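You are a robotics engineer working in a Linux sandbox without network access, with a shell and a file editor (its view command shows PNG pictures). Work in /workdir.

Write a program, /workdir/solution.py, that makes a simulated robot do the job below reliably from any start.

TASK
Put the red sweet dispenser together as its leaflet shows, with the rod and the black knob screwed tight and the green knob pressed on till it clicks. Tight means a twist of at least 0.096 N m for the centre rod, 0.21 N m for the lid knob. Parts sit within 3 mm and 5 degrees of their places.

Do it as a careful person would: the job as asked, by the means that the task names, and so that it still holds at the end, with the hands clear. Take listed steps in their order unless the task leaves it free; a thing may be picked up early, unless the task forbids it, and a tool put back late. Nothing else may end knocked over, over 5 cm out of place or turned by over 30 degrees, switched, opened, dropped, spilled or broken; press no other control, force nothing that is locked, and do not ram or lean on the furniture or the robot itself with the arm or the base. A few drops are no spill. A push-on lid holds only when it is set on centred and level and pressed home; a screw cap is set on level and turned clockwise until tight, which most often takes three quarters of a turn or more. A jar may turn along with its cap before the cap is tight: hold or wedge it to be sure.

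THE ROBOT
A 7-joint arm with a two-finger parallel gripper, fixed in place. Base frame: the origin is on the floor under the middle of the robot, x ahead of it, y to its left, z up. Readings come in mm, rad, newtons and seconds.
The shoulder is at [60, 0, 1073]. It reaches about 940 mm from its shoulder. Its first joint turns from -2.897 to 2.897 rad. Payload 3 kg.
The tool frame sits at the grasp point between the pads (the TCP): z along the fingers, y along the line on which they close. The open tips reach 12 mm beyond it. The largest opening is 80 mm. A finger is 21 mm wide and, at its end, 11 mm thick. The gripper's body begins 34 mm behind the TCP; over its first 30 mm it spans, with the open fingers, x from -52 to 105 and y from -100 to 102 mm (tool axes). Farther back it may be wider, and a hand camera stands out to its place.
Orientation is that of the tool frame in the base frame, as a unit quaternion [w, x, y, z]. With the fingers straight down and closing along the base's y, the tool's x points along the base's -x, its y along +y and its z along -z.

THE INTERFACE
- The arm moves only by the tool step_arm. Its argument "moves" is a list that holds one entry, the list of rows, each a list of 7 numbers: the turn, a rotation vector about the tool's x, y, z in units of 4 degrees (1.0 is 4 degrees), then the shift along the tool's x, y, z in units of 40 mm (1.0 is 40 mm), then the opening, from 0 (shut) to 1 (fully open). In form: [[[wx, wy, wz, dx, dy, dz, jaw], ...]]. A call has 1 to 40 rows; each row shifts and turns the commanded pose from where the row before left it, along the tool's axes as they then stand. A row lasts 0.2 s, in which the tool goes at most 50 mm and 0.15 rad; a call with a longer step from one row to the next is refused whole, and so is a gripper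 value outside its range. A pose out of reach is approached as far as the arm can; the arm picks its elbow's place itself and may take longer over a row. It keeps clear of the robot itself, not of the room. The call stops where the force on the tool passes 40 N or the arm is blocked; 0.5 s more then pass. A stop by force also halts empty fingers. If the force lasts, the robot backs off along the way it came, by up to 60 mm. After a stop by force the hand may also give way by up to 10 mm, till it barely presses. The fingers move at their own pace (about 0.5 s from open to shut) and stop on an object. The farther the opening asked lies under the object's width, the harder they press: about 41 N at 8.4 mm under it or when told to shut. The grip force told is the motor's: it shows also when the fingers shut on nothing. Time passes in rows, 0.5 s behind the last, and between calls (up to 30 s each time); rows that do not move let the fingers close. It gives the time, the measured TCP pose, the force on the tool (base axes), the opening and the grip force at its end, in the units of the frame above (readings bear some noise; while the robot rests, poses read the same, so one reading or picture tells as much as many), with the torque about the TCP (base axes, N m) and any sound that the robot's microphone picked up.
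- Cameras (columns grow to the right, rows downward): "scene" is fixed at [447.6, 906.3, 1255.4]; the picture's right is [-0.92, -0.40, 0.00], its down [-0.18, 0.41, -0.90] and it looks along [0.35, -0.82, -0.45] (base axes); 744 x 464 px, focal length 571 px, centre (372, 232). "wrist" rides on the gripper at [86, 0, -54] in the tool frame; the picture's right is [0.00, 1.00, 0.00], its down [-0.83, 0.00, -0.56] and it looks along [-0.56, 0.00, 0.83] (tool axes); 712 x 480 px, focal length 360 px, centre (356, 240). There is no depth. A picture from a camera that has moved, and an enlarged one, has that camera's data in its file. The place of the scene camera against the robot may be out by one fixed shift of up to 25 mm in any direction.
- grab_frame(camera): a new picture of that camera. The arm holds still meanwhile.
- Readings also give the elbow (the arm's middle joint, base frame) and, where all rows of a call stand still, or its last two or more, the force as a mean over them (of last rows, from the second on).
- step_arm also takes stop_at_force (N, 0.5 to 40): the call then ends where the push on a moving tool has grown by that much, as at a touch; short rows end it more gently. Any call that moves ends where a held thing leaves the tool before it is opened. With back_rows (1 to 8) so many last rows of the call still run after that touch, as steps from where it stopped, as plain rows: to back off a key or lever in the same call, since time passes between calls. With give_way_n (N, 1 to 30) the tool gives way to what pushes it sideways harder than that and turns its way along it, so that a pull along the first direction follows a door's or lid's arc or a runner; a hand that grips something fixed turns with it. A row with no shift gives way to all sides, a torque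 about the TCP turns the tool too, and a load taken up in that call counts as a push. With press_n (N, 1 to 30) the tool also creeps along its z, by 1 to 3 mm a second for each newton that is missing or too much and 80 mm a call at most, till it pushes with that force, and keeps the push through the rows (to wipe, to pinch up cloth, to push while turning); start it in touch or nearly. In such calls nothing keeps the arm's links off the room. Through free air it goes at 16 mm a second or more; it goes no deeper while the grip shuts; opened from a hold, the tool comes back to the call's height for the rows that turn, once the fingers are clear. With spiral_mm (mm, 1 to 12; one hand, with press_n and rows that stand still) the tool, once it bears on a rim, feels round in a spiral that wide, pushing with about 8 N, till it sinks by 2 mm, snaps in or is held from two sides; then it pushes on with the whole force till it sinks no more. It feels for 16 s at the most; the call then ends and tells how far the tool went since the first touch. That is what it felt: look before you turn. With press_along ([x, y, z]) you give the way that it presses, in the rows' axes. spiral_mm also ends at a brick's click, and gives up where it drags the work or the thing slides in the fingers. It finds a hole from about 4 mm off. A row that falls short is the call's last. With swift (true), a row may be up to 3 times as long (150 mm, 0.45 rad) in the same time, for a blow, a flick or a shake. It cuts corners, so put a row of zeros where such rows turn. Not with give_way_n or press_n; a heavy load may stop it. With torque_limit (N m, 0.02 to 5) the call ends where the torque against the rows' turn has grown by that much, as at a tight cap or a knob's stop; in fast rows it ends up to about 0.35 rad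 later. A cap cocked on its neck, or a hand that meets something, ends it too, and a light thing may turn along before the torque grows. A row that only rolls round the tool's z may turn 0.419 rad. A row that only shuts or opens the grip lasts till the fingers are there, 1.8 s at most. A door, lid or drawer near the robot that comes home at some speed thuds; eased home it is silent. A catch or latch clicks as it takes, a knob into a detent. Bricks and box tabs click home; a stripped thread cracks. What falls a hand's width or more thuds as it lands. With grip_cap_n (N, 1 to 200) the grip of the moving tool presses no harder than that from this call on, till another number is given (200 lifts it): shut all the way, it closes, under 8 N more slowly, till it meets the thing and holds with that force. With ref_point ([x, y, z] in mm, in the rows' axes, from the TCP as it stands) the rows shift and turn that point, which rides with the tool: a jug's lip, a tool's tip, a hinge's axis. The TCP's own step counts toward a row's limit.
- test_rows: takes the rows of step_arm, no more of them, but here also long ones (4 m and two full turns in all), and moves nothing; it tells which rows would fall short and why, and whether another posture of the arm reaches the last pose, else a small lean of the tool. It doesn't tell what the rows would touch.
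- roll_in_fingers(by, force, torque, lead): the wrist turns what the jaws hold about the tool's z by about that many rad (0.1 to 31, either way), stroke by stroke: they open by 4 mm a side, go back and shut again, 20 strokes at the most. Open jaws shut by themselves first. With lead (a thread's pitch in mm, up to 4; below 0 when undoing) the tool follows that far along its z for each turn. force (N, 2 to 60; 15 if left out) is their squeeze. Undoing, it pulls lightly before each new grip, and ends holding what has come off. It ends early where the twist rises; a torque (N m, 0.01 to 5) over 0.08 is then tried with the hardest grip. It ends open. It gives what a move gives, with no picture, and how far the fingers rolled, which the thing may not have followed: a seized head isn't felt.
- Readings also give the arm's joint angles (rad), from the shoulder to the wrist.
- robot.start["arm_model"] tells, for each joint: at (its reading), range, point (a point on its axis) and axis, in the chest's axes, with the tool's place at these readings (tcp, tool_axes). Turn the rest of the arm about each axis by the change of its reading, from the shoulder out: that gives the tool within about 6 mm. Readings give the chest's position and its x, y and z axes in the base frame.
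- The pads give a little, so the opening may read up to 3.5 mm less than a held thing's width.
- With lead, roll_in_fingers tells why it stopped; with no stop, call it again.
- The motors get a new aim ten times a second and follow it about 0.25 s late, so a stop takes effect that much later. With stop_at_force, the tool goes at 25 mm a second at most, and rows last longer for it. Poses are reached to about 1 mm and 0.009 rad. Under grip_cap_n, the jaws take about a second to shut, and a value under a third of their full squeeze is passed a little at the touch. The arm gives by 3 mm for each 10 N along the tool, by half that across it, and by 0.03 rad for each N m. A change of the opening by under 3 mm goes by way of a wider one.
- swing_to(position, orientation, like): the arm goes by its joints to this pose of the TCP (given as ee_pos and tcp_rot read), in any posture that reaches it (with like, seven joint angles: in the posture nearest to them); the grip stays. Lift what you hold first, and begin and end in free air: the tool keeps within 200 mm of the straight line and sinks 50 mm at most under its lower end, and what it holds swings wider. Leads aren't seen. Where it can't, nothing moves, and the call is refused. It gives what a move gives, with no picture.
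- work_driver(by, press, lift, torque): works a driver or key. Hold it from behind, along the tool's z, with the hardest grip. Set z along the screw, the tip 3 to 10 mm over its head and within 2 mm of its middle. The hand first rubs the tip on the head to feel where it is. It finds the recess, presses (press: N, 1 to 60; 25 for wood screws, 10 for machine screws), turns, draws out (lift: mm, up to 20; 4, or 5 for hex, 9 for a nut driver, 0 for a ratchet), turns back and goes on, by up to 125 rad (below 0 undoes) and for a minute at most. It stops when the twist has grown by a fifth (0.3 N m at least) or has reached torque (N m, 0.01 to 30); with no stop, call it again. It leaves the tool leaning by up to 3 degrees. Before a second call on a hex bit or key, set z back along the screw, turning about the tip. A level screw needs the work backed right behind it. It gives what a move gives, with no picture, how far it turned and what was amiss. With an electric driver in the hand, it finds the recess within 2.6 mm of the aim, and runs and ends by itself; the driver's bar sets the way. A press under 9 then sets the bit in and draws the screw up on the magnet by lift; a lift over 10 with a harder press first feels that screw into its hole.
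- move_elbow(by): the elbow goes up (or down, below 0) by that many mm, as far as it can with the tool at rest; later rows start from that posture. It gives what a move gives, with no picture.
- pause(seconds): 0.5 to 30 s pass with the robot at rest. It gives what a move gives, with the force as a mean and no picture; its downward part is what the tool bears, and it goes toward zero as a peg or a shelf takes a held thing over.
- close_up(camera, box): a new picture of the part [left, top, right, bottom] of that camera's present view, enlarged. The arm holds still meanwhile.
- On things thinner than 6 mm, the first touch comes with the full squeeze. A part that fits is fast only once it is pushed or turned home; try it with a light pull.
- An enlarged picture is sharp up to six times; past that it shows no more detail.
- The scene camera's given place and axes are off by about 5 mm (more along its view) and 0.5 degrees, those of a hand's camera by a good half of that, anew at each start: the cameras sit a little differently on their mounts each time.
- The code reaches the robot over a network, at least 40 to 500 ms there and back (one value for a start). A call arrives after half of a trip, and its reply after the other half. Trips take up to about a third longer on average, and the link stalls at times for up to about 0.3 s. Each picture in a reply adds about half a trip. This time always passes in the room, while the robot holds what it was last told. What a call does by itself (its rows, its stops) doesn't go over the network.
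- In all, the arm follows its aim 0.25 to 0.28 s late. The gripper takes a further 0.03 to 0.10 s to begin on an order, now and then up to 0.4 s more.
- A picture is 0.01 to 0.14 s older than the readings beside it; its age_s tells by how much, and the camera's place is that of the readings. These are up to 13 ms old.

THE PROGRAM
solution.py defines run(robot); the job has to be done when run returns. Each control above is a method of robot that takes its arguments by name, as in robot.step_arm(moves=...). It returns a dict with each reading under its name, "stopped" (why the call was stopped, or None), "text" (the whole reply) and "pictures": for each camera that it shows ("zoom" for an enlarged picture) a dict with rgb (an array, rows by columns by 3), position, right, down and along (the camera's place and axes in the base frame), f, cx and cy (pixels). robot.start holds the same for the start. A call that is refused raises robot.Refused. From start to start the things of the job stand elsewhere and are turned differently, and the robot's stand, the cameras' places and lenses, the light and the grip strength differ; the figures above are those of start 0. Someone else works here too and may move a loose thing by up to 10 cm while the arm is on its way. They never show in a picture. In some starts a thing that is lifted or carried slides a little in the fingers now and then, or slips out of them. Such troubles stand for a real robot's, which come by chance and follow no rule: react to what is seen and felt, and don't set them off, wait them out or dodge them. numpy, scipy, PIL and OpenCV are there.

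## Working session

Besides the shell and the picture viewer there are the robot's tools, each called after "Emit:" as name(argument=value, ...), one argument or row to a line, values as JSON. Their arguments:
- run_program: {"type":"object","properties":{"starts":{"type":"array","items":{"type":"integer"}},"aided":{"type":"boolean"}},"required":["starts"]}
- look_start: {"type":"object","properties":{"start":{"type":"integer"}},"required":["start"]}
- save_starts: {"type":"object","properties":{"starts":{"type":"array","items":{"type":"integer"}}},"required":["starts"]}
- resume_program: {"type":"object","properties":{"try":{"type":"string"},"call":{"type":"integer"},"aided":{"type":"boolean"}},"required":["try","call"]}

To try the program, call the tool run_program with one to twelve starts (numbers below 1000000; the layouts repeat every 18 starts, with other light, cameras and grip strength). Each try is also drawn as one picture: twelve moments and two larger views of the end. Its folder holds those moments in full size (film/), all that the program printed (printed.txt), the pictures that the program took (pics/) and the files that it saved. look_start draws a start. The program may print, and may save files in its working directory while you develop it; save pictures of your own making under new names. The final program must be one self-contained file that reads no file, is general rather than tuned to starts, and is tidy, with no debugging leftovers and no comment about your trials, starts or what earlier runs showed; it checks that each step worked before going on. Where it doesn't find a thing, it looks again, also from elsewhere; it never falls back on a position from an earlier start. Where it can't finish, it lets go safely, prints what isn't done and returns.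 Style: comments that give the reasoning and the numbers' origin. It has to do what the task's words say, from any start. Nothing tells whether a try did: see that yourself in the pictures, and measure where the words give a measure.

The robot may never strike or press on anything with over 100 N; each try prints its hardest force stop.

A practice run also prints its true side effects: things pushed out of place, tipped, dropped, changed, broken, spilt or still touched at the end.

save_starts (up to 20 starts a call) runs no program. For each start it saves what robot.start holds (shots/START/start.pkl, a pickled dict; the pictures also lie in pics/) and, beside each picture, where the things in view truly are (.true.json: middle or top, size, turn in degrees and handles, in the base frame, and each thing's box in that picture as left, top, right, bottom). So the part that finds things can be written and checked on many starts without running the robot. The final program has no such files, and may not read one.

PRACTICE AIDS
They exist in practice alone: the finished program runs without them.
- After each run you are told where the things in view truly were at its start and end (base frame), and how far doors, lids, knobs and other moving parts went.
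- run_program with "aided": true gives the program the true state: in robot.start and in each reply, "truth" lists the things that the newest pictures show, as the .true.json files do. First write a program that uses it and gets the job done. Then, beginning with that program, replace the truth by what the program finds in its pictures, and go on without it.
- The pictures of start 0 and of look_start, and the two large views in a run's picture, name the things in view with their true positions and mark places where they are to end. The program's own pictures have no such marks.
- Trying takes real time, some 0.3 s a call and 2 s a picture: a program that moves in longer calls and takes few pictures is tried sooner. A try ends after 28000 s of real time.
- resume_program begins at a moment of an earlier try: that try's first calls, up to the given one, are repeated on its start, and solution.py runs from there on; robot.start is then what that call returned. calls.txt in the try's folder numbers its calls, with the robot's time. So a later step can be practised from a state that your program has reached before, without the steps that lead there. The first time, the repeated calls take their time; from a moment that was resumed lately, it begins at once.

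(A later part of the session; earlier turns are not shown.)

```bash
cd /workdir; ls runs | tail -20; for s in 136 138 145 142; do echo == $s; grep "STAGE\|drag\|touched\|SETBACK\|cramped" runs/051_start$s/log.txt | cut -c1-200 | head -70; done
```

```text
045_start137
045_start138
045_start139
045_start140
045_start141
045_start142
045_start143
045_start144
045_start145
046_start139
047_start135
047_start136
049_start126
050_start136
050_start138
050_start145
051_start136
051_start138
051_start142
051_start145
== 136
STAGE drop [ -11.53 -137.14    0.  ] 3.2930104952409534
STAGE at [[41.0, -128.0, 9.0], [-85.0, -145.0, 9.0]]
cramped rod -4.1 [157.7  -78.29   0.     2.34   0.     2.69] [ 40.9  566.52 754.06   7.28 -10.83  22.72]
drag rod 30.9 (array([ 39.81, 537.77, 770.81,  50.19,  10.  ,   0.  ]), array([-79.34, -10.25,   0.  ]))
  touched [-1.12  0.93  0.72] [0.7 0.6 0.7]
  dragged [-47.88 -62.08   0.22] [0.7 1.5 5. ] None
SETBACK rod it was hemmed in 0.0 [-135.61 -156.03   78.97] 211.6
STAGE at [[-34.0, -142.0, 9.0], [-160.0, -159.0, 9.0]]
SETBACK rod was lying 80.0 [-129.4  -154.64  117.06] 263.5
STAGE done 270.2
STAGE drop [  13.79 -132.03    0.  ] 0.3581298749875021
STAGE at [[-37.0, -167.0, 9.0], [89.0, -150.0, 9.0]]
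cramped rod 0.1 [183.82 -60.18   0.     0.22   0.     0.3 ] [ 39.48 625.19 756.83 195.6  -29.75  -4.4 ]
drag rod 20.4 (array([ 38.05, 565.9 , 769.16,  81.95,  -0.  ,   0.  ]), array([-128.86,  -17.14,    0.  ]))
  touched [ 0.49 -1.1   1.59] [0.6 0.3 0.9]
  dragged [ -76.18 -103.36   -0.72] [0.1 2.1 5.6] None
SETBACK rod it was hemmed in 0.0 [-158.82 -183.82   77.18] 362.0
STAGE at [[-165.0, -188.0, 9.0], [-39.0, -170.0, 9.0]]
SETBACK rod was lying 80.0 [-128.74 -153.96  117.55] 434.7
STAGE done 442.0
== 138
STAGE drop [  12.16 -138.44    0.  ] 2.9283098574730224
STAGE at [[65.0, -181.0, 9.0], [-62.0, -173.0, 9.0]]
cramped rod 1.6 [ -8.26 120.25   0.    -1.81   0.     0.13] [ 46.84 598.44 757.15 179.26 -29.9   -9.54]
drag rod 21.6 (array([ 47.21, 563.05, 769.59,  57.79,  -0.  ,  -0.  ]), array([-69.86,   4.49,   0.  ]))
  touched [ 1.36  0.85 -0.98] [ 0.8  0.4 -0.5]
  dragged [-51.33 -45.19   0.11] [1.8 0.2 5.9] None
SETBACK rod it was hemmed in 0.1 [ -97.32 -171.75   78.01] 256.1
STAGE at [[0.0, -177.0, 9.0], [-126.0, -169.0, 9.0]]
SETBACK rod was lying 80.0 [-119.21 -194.55  116.67] 318.2
STAGE done 327.4
STAGE drop [ 8.04 89.09  0.  ] -0.27696423086675254
STAGE at [[-33.0, 98.0, 9.0], [84.0, 48.0, 9.0]]
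cramped rod -19.0 [ 145.34 -135.      0.      2.08    0.      0.  ] [ 69.46 665.14 754.88 161.93  35.56  44.36]
drag rod 24.7 (array([ 72.37, 634.19, 773.65,  47.63,  40.  ,   0.  ]), array([ 64.33, -27.6 ,   0.  ]))
  touched [ 0.02  0.41 -1.15] [-0.4  0.3  0.3]
  dragged [64.25 27.07 -0.84] [-2.3  1.4  4.3] None
SETBACK rod it was hemmed in 0.3 [37.8  66.56 36.72] 424.6
STAGE at [[56.0, 64.0, 3.0], [25.0, 55.0, 125.0]]
cramped rod 2.5 [ 87.57 -28.32   0.     4.09   0.     4.38] [ 67.37 673.7  845.01  17.73  14.86  -6.78]
SETBACK rod it isn't where it was 79.8 [ 30.    63.53 154.9 ] 517.0
STAGE at [[19.0, 76.0, 9.0], [132.0, 18.0, 9.0]]
cramped rod -6.1 [18.77 53.48  0.    0.3   0.    8.72] [ 64.39 718.04 756.76 -33.03  34.29  22.92]
drag rod 8.7 (array([ 68.67, 671.23, 773.65,  51.33,  40.  ,   0.  ]), array([-8.91,  4.54,  0.  ]))
  touched [ 1.81 -2.14  0.37] [ 0.8 -0.1  0.9]
  dragged [-7.98 -3.31 -1.22] [1.1 1.1 5.5] None
SETBACK rod it was hemmed in 0.0 [15.18 76.19 79.43] 576.5
STAGE at [[19.0, 78.0, 9.0], [132.0, 20.0, 9.0]]
cramped rod -7.6 [16.37 53.72  0.   -0.86  0.    9.  ] [ 64.5  718.23 756.95 -35.12  34.59  20.02]
drag rod 14.7 (array([ 68.84, 671.86, 773.65,  51.16,  40.  ,   0.  ]), array([17.77, -9.17,  0.  ]))
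  touched [ 0.   -0.29 -0.79] [-0.2  0.   0.7]
  dragged [18.84  6.4  -1.02] [-1.2  0.4  4.7] None
SETBACK rod it was hemmed in 0.1 [42.43 64.23 79.14] 645.5
STAGE at [[33.0, 72.0, 9.0], [145.0, 12.0, 9.0]]
cramped rod -4.2 [16.96 58.57  0.   -4.58  0.    2.33] [ 63.94 723.27 756.71 -36.76  29.92  19.67]
drag rod 0.0 None
SETBACK rod no grip suits it 79.8 [ 35.27 107.17 170.83] 662.5
STAGE at [[33.0, 71.0, 9.0], [145.0, 12.0, 9.0]]
cramped rod -4.4 [17.73 57.76  0.   -3.65  0.    1.16] [ 63.99 722.86 756.69 -36.04  30.54  20.7 ]
drag rod 0.0 None
SETBACK rod no grip suits it 79.8 [ 88.49  40.03 191.52] 691.8
STAGE at [[33.0, 72.0, 9.0], [145.0, 12.0, 9.0]]
cramped rod -4.5 [17.73 57.76  0.   -3.65  0.    1.16] [ 64.02 722.66 756.69 -36.09  30.54  20.7 ]
drag rod 0.0 None
SETBACK rod no grip suits it 79.8 [ 35.3  106.93 170.24] 720.6
STAGE at [[33.0, 71.0, 9.0], [145.0, 12.0, 9.0]]
cramped rod -4.4 [17.99 57.76  0.   -0.27  0.    0.74] [ 64.07 723.26 756.67 -35.87  30.49  21.  ]
drag rod 0.0 None
SETBACK rod no grip suits it 79.8 [ 88.71  40.33 191.81] 752.5
== 145
SETBACK gear it isn't where it was 79.9 [ -41.8  -269.92   70.1 ] 92.8
STAGE drop [  -8.14 -133.96    0.  ] 3.2906707442959617
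STAGE at [[48.0, -125.0, 9.0], [-79.0, -128.0, 9.0]]
cramped rod -5.4 [154.2  -78.76   0.     1.05   0.     8.98] [ -7.57 550.62 754.36   4.2  -10.11  26.24]
drag rod 34.4 (array([ -7.75, 533.38, 773.93, -97.25,  40.  ,   0.  ]), array([-129.96,   -3.35,    0.  ]))
  touched [ 0.4   1.12 -1.07] [-0.2 -0.4  0.5]
  dragged [-130.76   -2.83  -12.45] [0.3 0.4 0.8] None
SETBACK rod it was hemmed in 0.0 [-176.45 -129.35   70.71] 242.9
STAGE at [[32.0, -137.0, 9.0], [-95.0, -138.0, 9.0]]
cramped rod -3.4 [159.26 -81.71   0.     3.6    0.     3.18] [ -8.93 543.03 754.43   6.85  -7.75  20.94]
drag rod 25.1 (array([ -9.23, 519.39, 769.87,  54.23,   0.  ,   0.  ]), array([-69.99,  -0.97,   0.  ]))
  touched [ 1.34  0.23 -1.26] [-0.1 -0.2  0.8]
  dragged [-68.17  -2.69  -0.27] [0.8 1.4 3.8] None
SETBACK rod it was hemmed in 0.0 [-129.41 -139.36   77.33] 359.1
STAGE at [[-32.0, -133.0, 9.0], [-159.0, -136.0, 9.0]]
SETBACK rod was lying 79.7 [ -55.82 -287.05  113.43] 421.6
STAGE done 433.9
STAGE drop [ -10.7  -131.68    0.  ] 0.017241090275759607
STAGE at [[-66.0, -130.0, 9.0], [61.0, -126.0, 9.0]]
cramped rod -11.5 [32.36 91.15  0.   -4.27  0.    0.49] [ -7.54 576.05 752.98   8.61  -0.97  32.36]
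drag rod 29.5 (array([ -8.3 , 519.7 , 769.87,  53.3 ,   0.  ,   0.  ]), array([-139.95,   -3.87,    0.  ]))
  touched [0.21 3.36 0.08] [-0.2 -0.6 -0.8]
  dragged [-139.26   -3.18   -1.1 ] [0.1 0.8 4.6] None
SETBACK rod it was hemmed in 0.0 [-199.95 -131.02   76.7 ] 530.8
STAGE at [[-204.0, -136.0, 9.0], [-77.0, -128.0, 9.0]]
SETBACK rod it slipped out of the fingers 0.0 [-137.19 -131.4    44.93] 563.8
STAGE at [[-204.0, -137.0, 9.0], [-77.0, -129.0, 9.0]]
SETBACK rod it slipped out of the fingers 0.0 [-135.72 -130.59   56.8 ] 605.0
STAGE at [[-208.0, -157.0, 9.0], [-81.0, -158.0, 9.0]]
SETBACK rod was lying 79.6 [ -57.89 -286.19  116.45] 668.9
STAGE done 676.1
== 142
STAGE drop [  10.63 -137.47    0.  ] 0.31324300875125793
STAGE at [[-23.0, -169.0, 9.0], [88.0, -108.0, 9.0]]
cramped rod -5.7 [19.25 73.36  0.   -1.8   0.    5.58] [ 55.08 639.77 755.4   24.3   15.69  20.03]
drag rod 44.9 (array([ 53.07, 578.42, 769.66,  81.93,   0.  ,   0.  ]), array([-113.82,  -62.81,    0.  ]))
  touched [-0.86 -2.23  1.52] [ 0.1 -0.2  0.5]
  dragged [ -36.67 -125.89   -0.64] [0.7 1.1 5.2] None
SETBACK rod it was hemmed in 0.0 [-132.44 -229.39   76.36] 213.7
STAGE at [[-137.0, -234.0, 9.0], [-26.0, -172.0, 9.0]]
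SETBACK rod was lying 79.7 [-102.32 -136.51  116.8 ] 284.5
STAGE done 291.6
STAGE drop [ -29.48 -136.51    0.  ] 2.9920609799342777
STAGE at [[26.0, -149.0, 9.0], [-101.0, -151.0, 9.0]]
cramped rod 3.4 [-3.56 62.1   0.   -1.48  0.    7.96] [ 55.13 548.82 757.21 169.01  27.84  -4.02]
SETBACK rod was lying 80.0 [-104.35 -134.56  127.65] 392.1
STAGE done 403.3
```

```bash
cd /workdir; diff -r my/src_045 src; wc -l src/*.py
```

```text
diff -r my/src_045/e_scene.py src/e_scene.py
136a137,141
>     def gap(self, points, *but):
>         """How far each point is from the nearest thing."""
>         return np.min([shape.distance(carry(inverse(pose), points))
>                        for shape, pose in self.things(*but)], 0)
> 
248c253
<         """Where a column of the dispenser's size would be red in all views."""
---
>         """Where a column of the dispenser's size would be shown, and red, in all views."""
253c258
<                               for view in views], 0).argmax()]
---
>                               * view.shows(spots + 50 * UP) for view in views], 0).argmax()]
262,264c267,271
<             poses = [shift(*self.reddest(scene + [view]))]
<             score, site = best_match(BASE, [poses[0] @ s for s in spins(5)], [view], grid(42, 3), 2)
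<             if score > 0.55:
---
>             red = shift(*self.reddest(scene + [view]))
>             # The lid may widen the red patch by its own 118 mm. It also has the dispenser's
>             # radius, and so matches by up to 0.7; the dispenser itself does by about 0.9.
>             score, site = best_match(BASE, [red @ s for s in spins(5)], [view], grid(117, 3), 2)
>             if score > 0.75:
301a309,310
>         if len(views) < 4:
>             raise Setback("there is no room round the dispenser")
307c316
<         if len(views) < 4 or min(scores) < 0.6:
---
>         if min(scores) < 0.6:
358,360c367
<         hull = carry(pose, shape.hull)
<         gap = min(other.distance(carry(inverse(place), hull)).min()
<                   for other, place in self.things(shape))
---
>         gap = self.gap(carry(pose, shape.hull), shape).min()
diff -r my/src_045/f_job.py src/f_job.py
9a10,14
> def fingertip(lean):
>     """Where the fingertips are lowest: they reach 11.5 mm beyond the TCP and 10.5 mm aside."""
>     return shift(10.5 * np.sign(lean), 0, 11.5)
> 
> 
67,68c72
<         room = np.min([other.distance(carry(inverse(place), spots + 5 * UP))
<                        for other, place in self.things(TABLE, shape)], 0) - shape.radius
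---
>         room = self.gap(spots + 5 * UP, TABLE, shape) - shape.radius
114,115c118
<         # The fingertips reach 11.5 mm beyond the TCP and 10.5 mm to each side of it.
<         height = floor + 1.5 + 11.5 * np.cos(lean) + 10.5 * abs(np.sin(lean))
---
>         height = floor + 1.5 - (hand(0, lean) @ fingertip(lean))[2, 3]
156c159
<         """(tool pose, opening) for a part that is hemmed in: a search for the grip with most room.
---
>         """(room, tool pose, opening) of the grip with most room on a part that is hemmed in.
191,193c194,242
<         if room < -1:
<             raise Setback("no grip suits it")
<         return tool, opening(x)
---
>         return room, tool, opening(x)
> 
>     def choose_drag(self, part, pose):
>         """(tool pose, shift) of the drag that gains most room for a grip, or None.
> 
>         The shut fingertips bear on the part's top. What lies goes lengthwise, or it would roll.
>         """
>         shape, others = part.shape, self.things(part.shape)
>         hull, middle = carry(pose, shape.hull), carry(pose, shape.middle)
>         if hull[:, 2].min() > self.site[2, 3] + BOARD_TOP + 3:      # from there it would fall
>             return None
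>         if 45 * DEG < tilt(pose) < 135 * DEG:
>             _, radius, bottom, top = shape.tubes[0]
>             spots = carry(pose, np.linspace(bottom + 7, top - 7, 5)[:, None] * UP) + radius * UP
>             ways = unit(pose[:3, 2] * [(1, 1, 0), (-1, -1, 0)])
>             across = np.arctan2(pose[2, 1], pose[2, 0]) + np.pi
>             grips = [(across + yaw, (90 + lean) * DEG * np.cos(yaw))
>                      for yaw in (0, np.pi) for lean in range(-45, 46, 15)]
>         elif shape in (GEAR, LID, BLACK_KNOB, GREEN_KNOB):      # the others are open at the top
>             spots, ways = [middle + shape.middle], [spin[:3, 0] for spin in spins(30)]
>             grips = itertools.product(np.arange(0, 360, 30) * DEG, (-30 * DEG, 0, 30 * DEG))
>         else:
>             return None
>         grips = np.array([self.grip_at(part, pose, *grip) for grip in grips])
>         points = hand_points(part.width + 2 * FINGER_ROOM)
>         around = self.things(part.shape, TABLE)
>         leans = np.arange(-60, 61, 10) * DEG
>         tools = np.array([shift(*spot) @ spin @ hand(0, lean) @ inverse(fingertip(lean))
>                           for spot in spots for spin in spins(15) for lean in leans])
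>         start = (np.resize(abs(leans), len(tools)) + self.regret(tools)
>                  + self.awkwardness(tools, 0, others, (0, 20, HOVER)))
>         best, best_gain = None, 0.0
>         for way in ways:
>             steps, cost = np.arange(0, 151, 10)[:, None] * way, start.copy()
>             gaps = self.gap(hull + steps[:, None] + UP, TABLE, shape).min(1)
>             insets = self.inset(middle + steps)
>             rooms = []
>             for step, gap, inset in zip(steps, gaps, insets):
>                 live = np.flatnonzero(np.isfinite(cost))
>                 if not len(live) or gap < min(gaps[0], 3) - 1.5 or inset < min(insets[0], 60):
>                     break
>                 cost[live] = np.maximum(cost[live], self.awkwardness(
>                     shift(*step) @ tools[live], 0, others, (0, HOVER)))
>                 rooms.append(clearance(shift(*step) @ grips, points, around).max().clip(-50, ROOM))
>                 gain = rooms[-1] - rooms[0] - cost.min() - 0.02 * length(step)
>                 if gain > best_gain:
>                     best, best_gain = (tools[cost.argmin()], step), gain
>         LOG("drag", part.name, round(best_gain, 1), best and (polar(best[0]) / (DEG, 1, 1, DEG, DEG, DEG), best[1] @ self.site[:3, :3]))
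>         return best
550a600,616
>     def drag(self, part, tool, move):
>         """Draws the part over the table, which holds it less firmly than the fingertips do."""
>         arm, shape = self.arm, part.shape
>         touch = inverse(self.places[shape]) @ tool
>         self.missed.append(tool)
>         self.go(raised(tool, HOVER))
>         pose = self.last_look(part)
>         arm.grip(0)
>         if (arm.follow([raised(pose @ touch, 6)], 4, stop_at_force=4)
>                 and not arm.follow([raised(pose @ touch, -5)], 1, stop_at_force=2)):
>             LOG("  touched", show(arm.pose @ inverse(pose @ touch))[:3], arm.force)
>             arm.follow([shift(*move) @ arm.aim], 3, press_n=5,
>                        press_along=(-arm.aim[2, :3]).tolist())
>             LOG("  dragged", (arm.pose - pose @ touch)[:3, 3], arm.force, arm.reply["stopped"])
>             self.places[shape] = shift(*move) @ pose
>         arm.follow([raised(arm.aim, HOVER)], 5, stop_at_force=8)
> 
559c625,631
<             self.take_hold(part, *self.cramped_grip(part, pose))
---
>             room, tool, opening = self.cramped_grip(part, pose)
>             if room < 2 and (drag := self.choose_drag(part, pose)):
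>                 self.drag(part, *drag)
>                 raise Setback("it was hemmed in")
>             if room < -1:
>                 raise Setback("no grip suits it")
>             self.take_hold(part, tool, opening)
   288 src/a_geometry.py
   295 src/b_vision.py
   152 src/c_arm.py
   229 src/d_plan.py
   544 src/e_scene.py
   736 src/f_job.py
  2244 total
```

```bash
cd /workdir; cat src/f_job.py | sed -n 1,400p
```

```text
# ---------------------------------------------------------------- the job

PITCH = 1.25        # both threads are M8
FINGER_ROOM = 9.0   # between each open finger and the part on the way down
HOVER = 50.0        # above the grip: the fingertips are then clear of the tallest stud
CRAMPED = 2.5       # the cost of a grip with only a few mm round both fingers and hand
GIVE = 0.3          # mm for each N along the tool, from the data sheet


def fingertip(lean):
    """Where the fingertips are lowest: they reach 11.5 mm beyond the TCP and 10.5 mm aside."""
    return shift(10.5 * np.sign(lean), 0, 11.5)


def raised(tools, by):
    """Tool poses moved upward, but square to the closing line so that the fingers pass the part."""
    tools = np.array(tools)
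    closing = tools[..., :3, 1]
    tools[..., :3, 3] += by * unit(UP - closing * closing[..., 2:])
    return tools


class Job(Scene):
    """Picks the parts up one by one and puts them in their places."""

    def __init__(self, arm):
        super().__init__(arm)
        self.missed = []        # tool poses of grips that didn't work
        self.moved = []         # the parts that have been stood aside

    # ---- choosing grips

    def awkwardness(self, poses, opening, obstacles, rises, least=0.5):
        """For tool poses and those above them: 0 with room all round, infinite with none.

        The hand would like 20 mm of air and the fingers 8 mm; `least` is what they must have.
        """
        poses = np.array(poses)
        points = hand_points(opening)
        body, fingers = points[:len(HAND)], points[len(HAND):]
        around = [o for o in obstacles if o[0] is not TABLE]
        _, _, skew, roll, _ = posture(poses)
        cost = 0.1 * abs(roll) + 4 * skew
        for rise in rises:
            live = np.flatnonzero(np.isfinite(cost))
            if not len(live):
                break
            above = raised(poses[live], rise)
            rooms = np.array([clearance(above, body, obstacles), clearance(above, fingers, around),
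                              clearance(above, fingers, [(TABLE, self.places[TABLE])])])
            cramped = (1 - rooms[:2] / [[20], [8]]).clip(0).sum(0) / len(rises)
            cost[live] += np.where(rooms.min(0) > least, 2 * cramped, np.inf)
        return cost

    def best_seating(self, part, grip, least=0.5):
        """(cost, pose, room for a clockwise stroke) of the part's best turn in its seat."""
        turns = [np.eye(4)] if part.shape is GUARD else spins(10)
        seats = [self.site @ part.seat @ s for s in turns]
        cost = self.awkwardness(np.array(seats) @ grip, part.width + 8, self.things(part.shape),
                                (0, part.entry - part.seat[2, 3] + 8, HOVER, HOVER + 25), least)
        onward = [np.roll(np.isfinite(cost), k) for k in range(1, 31)]
        strokes = np.cumprod(onward, 0).sum(0) * 10 * DEG
        if part.torque:
            # A screw may be let go only once it has caught, so its first stroke should be long.
            cost = np.where(strokes > 2, cost + 0.5 * (300 * DEG - strokes), np.inf)
        return cost.min(), seats[cost.argmin()], strokes[cost.argmin()]

    def free_spots(self, shape):
        """Places on the table and their costs: best are those with room, near the dispenser."""
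        spots, chosen = self.table_spots(30), []
        spots = spots[self.inset(spots) > 80]
        room = self.gap(spots + 5 * UP, TABLE, shape) - shape.radius
        cost = (0.1 * length(spots - self.site[:3, 3]) - room.clip(max=70)) / 40
        for k in np.argsort(cost):
            if room[k] > 0 and len(chosen) < 8 and (length(spots[chosen] - spots[k]) > 50).all():
                chosen.append(k)
        if not chosen:
            raise Setback("the table is too full")
        return spots[chosen], cost[chosen] - cost[chosen[0]]

    def best_parking(self, part, grip, least=0.5):
        """(cost, pose) for putting the part on a free spot of the table.

        It may be let go at under half the slant at which it would tip over. The hand
        can turn it by about a right angle at a time, so what can't be stood up is laid
        on its side, where it can be gripped from its top's end; or at least it is moved.
        """
        shape, obstacles = part.shape, self.things(part.shape)
        spots, spot_costs = self.free_spots(shape)
        for slant in [*np.arange(0, 0.45 * shape.tipping, 12 * DEG),
                      *[90 * DEG, 102 * DEG] * shape.tall, *[np.pi] * stands_on_head(shape)]:
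            leaning = [shift(z=2 * (slant > 1)) @ settled(shape, turn(*angle * grip[:3, 1]))
                       for angle in {slant, -slant}]
            attitudes = [spin @ pose for spin in spins(30) for pose in leaning]
            stands = np.array([shift(*spot) @ attitude for spot in spots for attitude in attitudes])
            cost = (5 * slant + np.repeat(spot_costs, len(attitudes))
                    + self.awkwardness(stands @ grip, part.width + 8, obstacles, (0, HOVER), least))
            if np.isfinite(cost.min()):
                break
        live = np.flatnonzero(np.isfinite(cost))
        if len(live) and 1 < slant < 3:
            lying = [nearest_rest(shape, stand, self.site[2, 3]) for stand in stands[live]]
            regrips = [self.awkwardness([self.grip_at(part, pose, yaw, lean) for pose in lying],
                                        part.width + 2 * FINGER_ROOM, obstacles, (0, HOVER))
                       for yaw, lean in ((0, 45 * DEG), (np.pi, -45 * DEG))]
            cost[live] += np.min(regrips, 0).clip(max=5)
        return cost.min(), stands[cost.argmin()]

    def grip_at(self, part, pose, yaw, lean, roll=0.0, offset=(0, 0, 0)):
        """A tool pose on the part. It leans about the line on which the fingers close.

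        A round grip allows any such lean. The drum's axis is kept on the side
        where the hand bulges less, and a rod that lies is held near its middle.
        """
        if tilt(pose) > 135 * DEG:
            pose = flipped(part.shape, pose)
        floor = ROD.middle[2] - 12 if part.shape is ROD and tilt(pose) > 45 * DEG else part.floor
        height = floor + 1.5 - (hand(0, lean) @ fingertip(lean))[2, 3]
        tool = (pose @ turn(z=yaw) @ shift(*offset) @ shift(0, part.wall, height)
                @ hand(0, lean) @ turn(x=roll))
        # On a part that lies, the fingertips are drawn back from the table, by 8 mm at most.
        lowest = tool[2, 3] + 11.5 * tool[2, 2] - 10.5 * abs(tool[2, 0])
        return shift(z=np.clip(self.site[2, 3] + 2 - lowest, 0, 8)) @ tool

    def regret(self, tools):
        """The cost of trying again what has failed."""
        def alike(a, b):
            return apart(a, b) < 20 and length(rotvec(inverse(a) @ b)) < 0.4

        return np.array([2.0 * sum(alike(tool, old) for old in self.missed) for tool in tools])

    def choose_grip(self, part, pose, ending):
        """(cost, tool pose) of the grip that best suits where the part is and where it goes.

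        ending rates a grip at the far end: best_seating or best_parking.
        """
        # A screw is started by turning the hand round it, which needs a nearly upright hand.
        screwing = part.torque and ending == self.best_seating
        # The guard is heavier on one side. Off the closing line, that weight would spin it round.
        yaws = np.arange(0, 360, 10) * DEG
        lopsided = 2 * abs(np.cos(yaws)) * (part.shape is GUARD)
        best = (np.inf, None)
        for lean in sorted(np.arange(-90, 91, 5) * DEG, key=abs):
            leaning = abs(lean) * (5 if screwing else 1.5)
            if leaning > best[0] or abs(lean) > tilt(pose) + (11 if screwing else 61) * DEG:
                break
            tools = [self.grip_at(part, pose, yaw, lean) for yaw in yaws]
            cost = leaning + lopsided + self.regret(tools) + self.awkwardness(
                tools, part.width + 2 * FINGER_ROOM, self.things(part.shape), (0, 20, HOVER))
            # Only the guard isn't round, so that it matters where round it the grip is.
            for k in np.argsort(cost)[:len(cost) if part.shape is GUARD else 1]:
                if cost[k] < best[0]:
                    total = cost[k] + ending(part, inverse(pose) @ tools[k])[0]
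                    best = min(best, (total, tools[k]), key=lambda b: b[0])
        LOG("grip", part.name, ending.__name__, round(best[0], 2), best[1] is not None and polar(best[1]) / (DEG, 1, 1, DEG, DEG, DEG))
        return best

    def cramped_grip(self, part, pose):
        """(room, tool pose, opening) of the grip with most room on a part that is hemmed in.

        A low part may be gripped high, a little askew, and off centre, so that the
        closing fingers drag it along; 7 mm of it stay between the pads.
        """
        low = part.shape.middle[2] < 20
        spare = min(2 * part.shape.middle[2] - part.floor - 8.5, 9)
        # Yaw, lean, roll, and the offsets along the pads, along the closing line and upward.
        limits = np.array([np.inf, 45 * DEG + np.arcsin(length(pose[:2, 2]).clip(max=1)),
                           15 * DEG * low, 5, min(18, 36 - part.width / 2) * low, spare])
        obstacles = [(other, place) for other, place in self.things(part.shape, TABLE)
                     if other.distance(carry(inverse(place), pose[:3, 3])) < 250]
        random = np.random.default_rng(len(self.missed))

        def opening(x):
            return part.width + 2 * abs(x[4]) + 8 + 20 * abs(x[2])

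        def rated(x):
            x = x.clip(-limits, limits)
            x[5] = np.clip(x[5], 0, max(spare - part.width / 2 * abs(x[2]), 0))
            tool, points = self.grip_at(part, pose, *x[:3], x[3:]), hand_points(opening(x))
            way_down = [raised(tool, rise) for rise in (0, 20, HOVER)]
            room = min(clearance(way_down, points, obstacles).min(),
                       clearance([tool], points, [(TABLE, self.places[TABLE])])[0] + 3)
            merit = min(room, 8) - length(x[2:] * (4, 0.1, 0.04, 0.1)) - self.regret([tool])[0]
            return merit, room, x, tool

        sizes = np.r_[np.pi, limits[1:]]
        found = [rated(random.uniform(-1, 1, 6) * sizes) for _ in range(600)]
        for scale in (0.3, 0.25, 0.2, 0.15, 0.1, 0.07):
            found = sorted(found, key=lambda f: -f[0])[:20]
            found += [rated(f[2] + scale * random.normal(size=6) * sizes * (0.2, 0.5, 1, 1, 1, 1))
                      for f in found for _ in range(10)]
        _, room, x, tool = max(found, key=lambda f: f[0])
        LOG("cramped", part.name, round(room, 1), x / (DEG, DEG, DEG, 1, 1, 1), polar(tool) / (DEG, 1, 1, DEG, DEG, DEG))
        return room, tool, opening(x)

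    def choose_drag(self, part, pose):
        """(tool pose, shift) of the drag that gains most room for a grip, or None.

        The shut fingertips bear on the part's top. What lies goes lengthwise, or it would roll.
        """
        shape, others = part.shape, self.things(part.shape)
        hull, middle = carry(pose, shape.hull), carry(pose, shape.middle)
        if hull[:, 2].min() > self.site[2, 3] + BOARD_TOP + 3:      # from there it would fall
            return None
        if 45 * DEG < tilt(pose) < 135 * DEG:
            _, radius, bottom, top = shape.tubes[0]
            spots = carry(pose, np.linspace(bottom + 7, top - 7, 5)[:, None] * UP) + radius * UP
            ways = unit(pose[:3, 2] * [(1, 1, 0), (-1, -1, 0)])
            across = np.arctan2(pose[2, 1], pose[2, 0]) + np.pi
            grips = [(across + yaw, (90 + lean) * DEG * np.cos(yaw))
                     for yaw in (0, np.pi) for lean in range(-45, 46, 15)]
        elif shape in (GEAR, LID, BLACK_KNOB, GREEN_KNOB):      # the others are open at the top
            spots, ways = [middle + shape.middle], [spin[:3, 0] for spin in spins(30)]
            grips = itertools.product(np.arange(0, 360, 30) * DEG, (-30 * DEG, 0, 30 * DEG))
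        else:
            return None
        grips = np.array([self.grip_at(part, pose, *grip) for grip in grips])
        points = hand_points(part.width + 2 * FINGER_ROOM)
        around = self.things(part.shape, TABLE)
        leans = np.arange(-60, 61, 10) * DEG
        tools = np.array([shift(*spot) @ spin @ hand(0, lean) @ inverse(fingertip(lean))
                          for spot in spots for spin in spins(15) for lean in leans])
        start = (np.resize(abs(leans), len(tools)) + self.regret(tools)
                 + self.awkwardness(tools, 0, others, (0, 20, HOVER)))
        best, best_gain = None, 0.0
        for way in ways:
            steps, cost = np.arange(0, 151, 10)[:, None] * way, start.copy()
            gaps = self.gap(hull + steps[:, None] + UP, TABLE, shape).min(1)
            insets = self.inset(middle + steps)
            rooms = []
            for step, gap, inset in zip(steps, gaps, insets):
                live = np.flatnonzero(np.isfinite(cost))
                if not len(live) or gap < min(gaps[0], 3) - 1.5 or inset < min(insets[0], 60):
                    break
                cost[live] = np.maximum(cost[live], self.awkwardness(
                    shift(*step) @ tools[live], 0, others, (0, HOVER)))
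                rooms.append(clearance(shift(*step) @ grips, points, around).max().clip(-50, ROOM))
                gain = rooms[-1] - rooms[0] - cost.min() - 0.02 * length(step)
                if gain > best_gain:
                    best, best_gain = (tools[cost.argmin()], step), gain
        LOG("drag", part.name, round(best_gain, 1), best and (polar(best[0]) / (DEG, 1, 1, DEG, DEG, DEG), best[1] @ self.site[:3, :3]))
        return best

    # ---- holding

    def holds(self, part):
        """The pads give by up to 3.5 mm; shut on nothing they read 0."""
        return max(part.width - 4.5, 0.8) < self.arm.width < part.width + 3

    def last_look(self, part):
        """Where the part is now, in case it was moved while the arm was on its way."""
        shape, pose, hiders = part.shape, self.places[part.shape], self.hiders(part.shape)
        views = [self.arm.look(carry(pose, shape.middle), shape.radius + 15)]
        if unhidden(carry(pose, shape.hull), views[0].eye, hiders).mean() < 0.5:
            LOG("last look hidden")
            return pose
        seen = best_match(shape, [pose], views, grid(6, 0.5), 0.5, hiders)[1]
        seen = fit(shape, seen, views, spread(shape, sliding(seen) / 2), hiders, (1, 0.8, 0.6, 0.6))
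        score = match(shape, seen, views, slack=0.6, hiders=hiders)[0]
        SNAP(self, "last look", part, views, seen)
        LOG("last look", round(score, 2), show(inverse(pose) @ seen)[[0, 1, 5]], TRUE(part, seen))
        # A part that has toppled matches less well; an empty place scores under 0.3.
        if score < (0.38 if tilt(pose) > 6 * DEG else part.sure):
            raise Setback("it isn't where it was")
        return seen

    def take_hold(self, part, tool, opening=None):
        """Grips the part with the tool at this pose."""
        arm, shape = self.arm, part.shape
        grip = inverse(self.places[shape]) @ tool
        self.missed.append(tool)        # until it has worked
        self.go(raised(tool, HOVER))
        pose = self.places[shape] = self.last_look(part)
        arm.grip(opening or part.width + 2 * FINGER_ROOM)
        arm.follow([raised(pose @ grip, 25), pose @ grip], 4, stop_at_force=5)
        if apart(arm.pose, pose @ grip) > 3:
            LOG("  met", show(inverse(pose @ grip) @ arm.pose), arm.force)
            raise Setback("the fingers met something")
        arm.grip(0)
        LOG("gripped", arm.width, arm.reply["grip_force"], arm.force, show(inverse(pose @ grip) @ arm.pose))
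        if not self.holds(part):
            raise Setback("the fingers didn't shut on it")
        self.missed.pop()
        # The pads square and centre what they grip.
        held = inverse(arm.pose) @ pose
        point = carry(held, grip[2, 3] * UP)
        squared = swing(held[:3, 2], unit(held[:3, 2] * (1, 0, 1)))
        self.load = (shape, shift(point[0], -part.wall, point[2]) @ squared @ shift(*-point) @ held)
        del self.places[shape]
        self.check_load(part, lifted=False)

    def lift(self, part, height):
        """Tells whether the part came up. None weighs 3 N, and 11 N would lift the dispenser."""
        start = self.arm.aim
        free = self.move(part, [shift(z=height) @ start], 4, stop_at_force=6)
        if not free:
            self.move(part, [start], 2, stop_at_force=6)
        return free

    def check_load(self, part, lifted=True):
        """Looks whether the part has slid in the fingers; returns the picture."""
        arm, shape = self.arm, part.shape
        if not self.holds(part):
            raise Setback("it slipped out of the fingers")
        hiders = self.hiders(shape, BASE, *(p.shape for p in self.fitted))
        view = arm.look(carry(arm.pose @ self.load[1], shape.middle), shape.radius + 60)
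        pose = arm.pose @ self.load[1]
        SNAP(self, "load", part, [view], pose)
        # Between two pads it can only shift along them and pivot, and mostly it just sinks.
        # One picture shows depth poorly, so the wider a guess is, the better it has to fit.
        shifts = grid(15, 1, arm.pose[:3, 0], arm.pose[:3, 2])
        sunk = -np.arange(16)[:, None] * UP
        pivots = [arm.pose @ turn(y=a * DEG) @ self.load[1] for a in range(-30, 31, 2)]
        guesses = [(0.07, [pose], sunk[:1]),
                   (0.13, [pose], shifts[lifted | (abs(shifts[:, 2]) < 1.5)])]
        if lifted:
            guesses += [(0.08, [pose], sunk), (0.13, pivots, sunk), (0.18, pivots, shifts)]
        best = max(match(shape, pose, [view], slack=0.4, hiders=hiders)[0], part.sure - 0.1)
        scores, was = [best], self.load[1]  #D
        for handicap, poses, tried in guesses:
            guess = best_match(shape, poses, [view], tried, 0.6, hiders)[1]
            for _ in range(2):
                guess = fit(shape, guess, [view], spread(shape, FREE / 2), hiders,
                            (1.5, 1.2, 1, 0.8, 0.6))
            score = match(shape, guess, [view], slack=0.4, hiders=hiders)[0]
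            if score - handicap > best:
                best, self.load = score - handicap, (shape, inverse(arm.pose) @ guess)
            scores.append(score)  #D
        LOG("  in hand", np.array(scores), show(self.load[1] @ inverse(was)).round(1), TRUE(part, arm.pose @ self.load[1], arm.pose), "SLID" * int(was is not self.load[1]))
        return view

    def release(self, part):
        """Opens just enough for the narrow well, and draws the hand up."""
        arm = self.arm
        if self.load:
            self.places[part.shape], self.load = arm.pose @ self.load[1], None
        if arm.width < part.width + 5:
            arm.grip(part.width + 8)
        arm.follow([raised(arm.aim, HOVER)], 5, stop_at_force=8)
        if clearance([arm.aim], hand_points(80), self.things(), np.inf)[0] > 0:
            arm.grip(80)

    def set_down(self, part):
        """Puts the held part on the table, to be gripped anew."""
        self.check_load(part)
        grip = inverse(self.load[1])
        cost, stand = self.best_parking(part, grip, least=-1.5)
        if not np.isfinite(cost):
            raise Setback("there is no place to put it down")
        self.go(shift(z=30) @ stand @ grip)
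        self.check_load(part)
        self.move(part, [shift(z=5) @ stand @ inverse(self.load[1])], 4, stop_at_force=4)
        self.move(part, [shift(z=-10) @ self.arm.aim], 0.8, stop_at_force=2.5)
        LOG("  set down", show(inverse(self.site) @ self.arm.pose @ self.load[1]), self.arm.force)
        self.ease(part)
        self.release(part)
        self.places[part.shape] = nearest_rest(part.shape, stand, self.site[2, 3])

    # ---- putting in

    def foot(self):
        """The held part's foot, in the dispenser's frame."""
        return carry(inverse(self.site) @ self.arm.pose, self.load[1][:3, 3])

    def move(self, part, poses, *steps, **options):
        """Follows poses with the part in the hand; tells whether nothing stopped it."""
        whole = self.arm.follow(poses, *steps, **options)
        if not self.holds(part):
            raise Setback("it slipped out of the fingers")
        return whole

    def bring(self, part):
        """Holds the part just over its seat, level and centred; returns the room for a stroke."""
        # The cup waits a little in front of its place, clear of the chute.
        hover = shift(*(-6 if part.shape is CUP else 0) * self.site[:3, 0]
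                      + (part.entry - part.seat[2, 3] + 18) * UP)
        doubted = False
        for _ in range(6):
            held, site = self.load[1], self.site
            # The hand's model has margins of 1 mm and more, which a slide may use up.
            cost, seat, stroke = self.best_seating(part, inverse(held), least=-1)
            if not np.isfinite(cost):
                raise Setback("it can't be put in as it is held")
            self.go(hover @ seat @ inverse(held))
            if not self.track_dispenser([self.check_load(part)]) and not doubted:
                self.recover_dispenser()
                doubted = True
            elif self.load[1] is held and apart(self.site, site) < 2:
                return stroke
        raise Setback("it keeps sliding in the fingers")

    def centre(self, part, place):
        """Brings the foot over this place, 2 mm above the entry.

        Only by shifts: a turn, however small, would leave the hand up to half a degree off.
        """
        for height in (4, 3, 2):
            miss = np.r_[place, part.entry + height] - self.foot()
            self.move(part, [shift(*self.site[:3, :3] @ miss) @ self.arm.aim], 2, stop_at_force=5)
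            LOG("  centred", self.foot())
```

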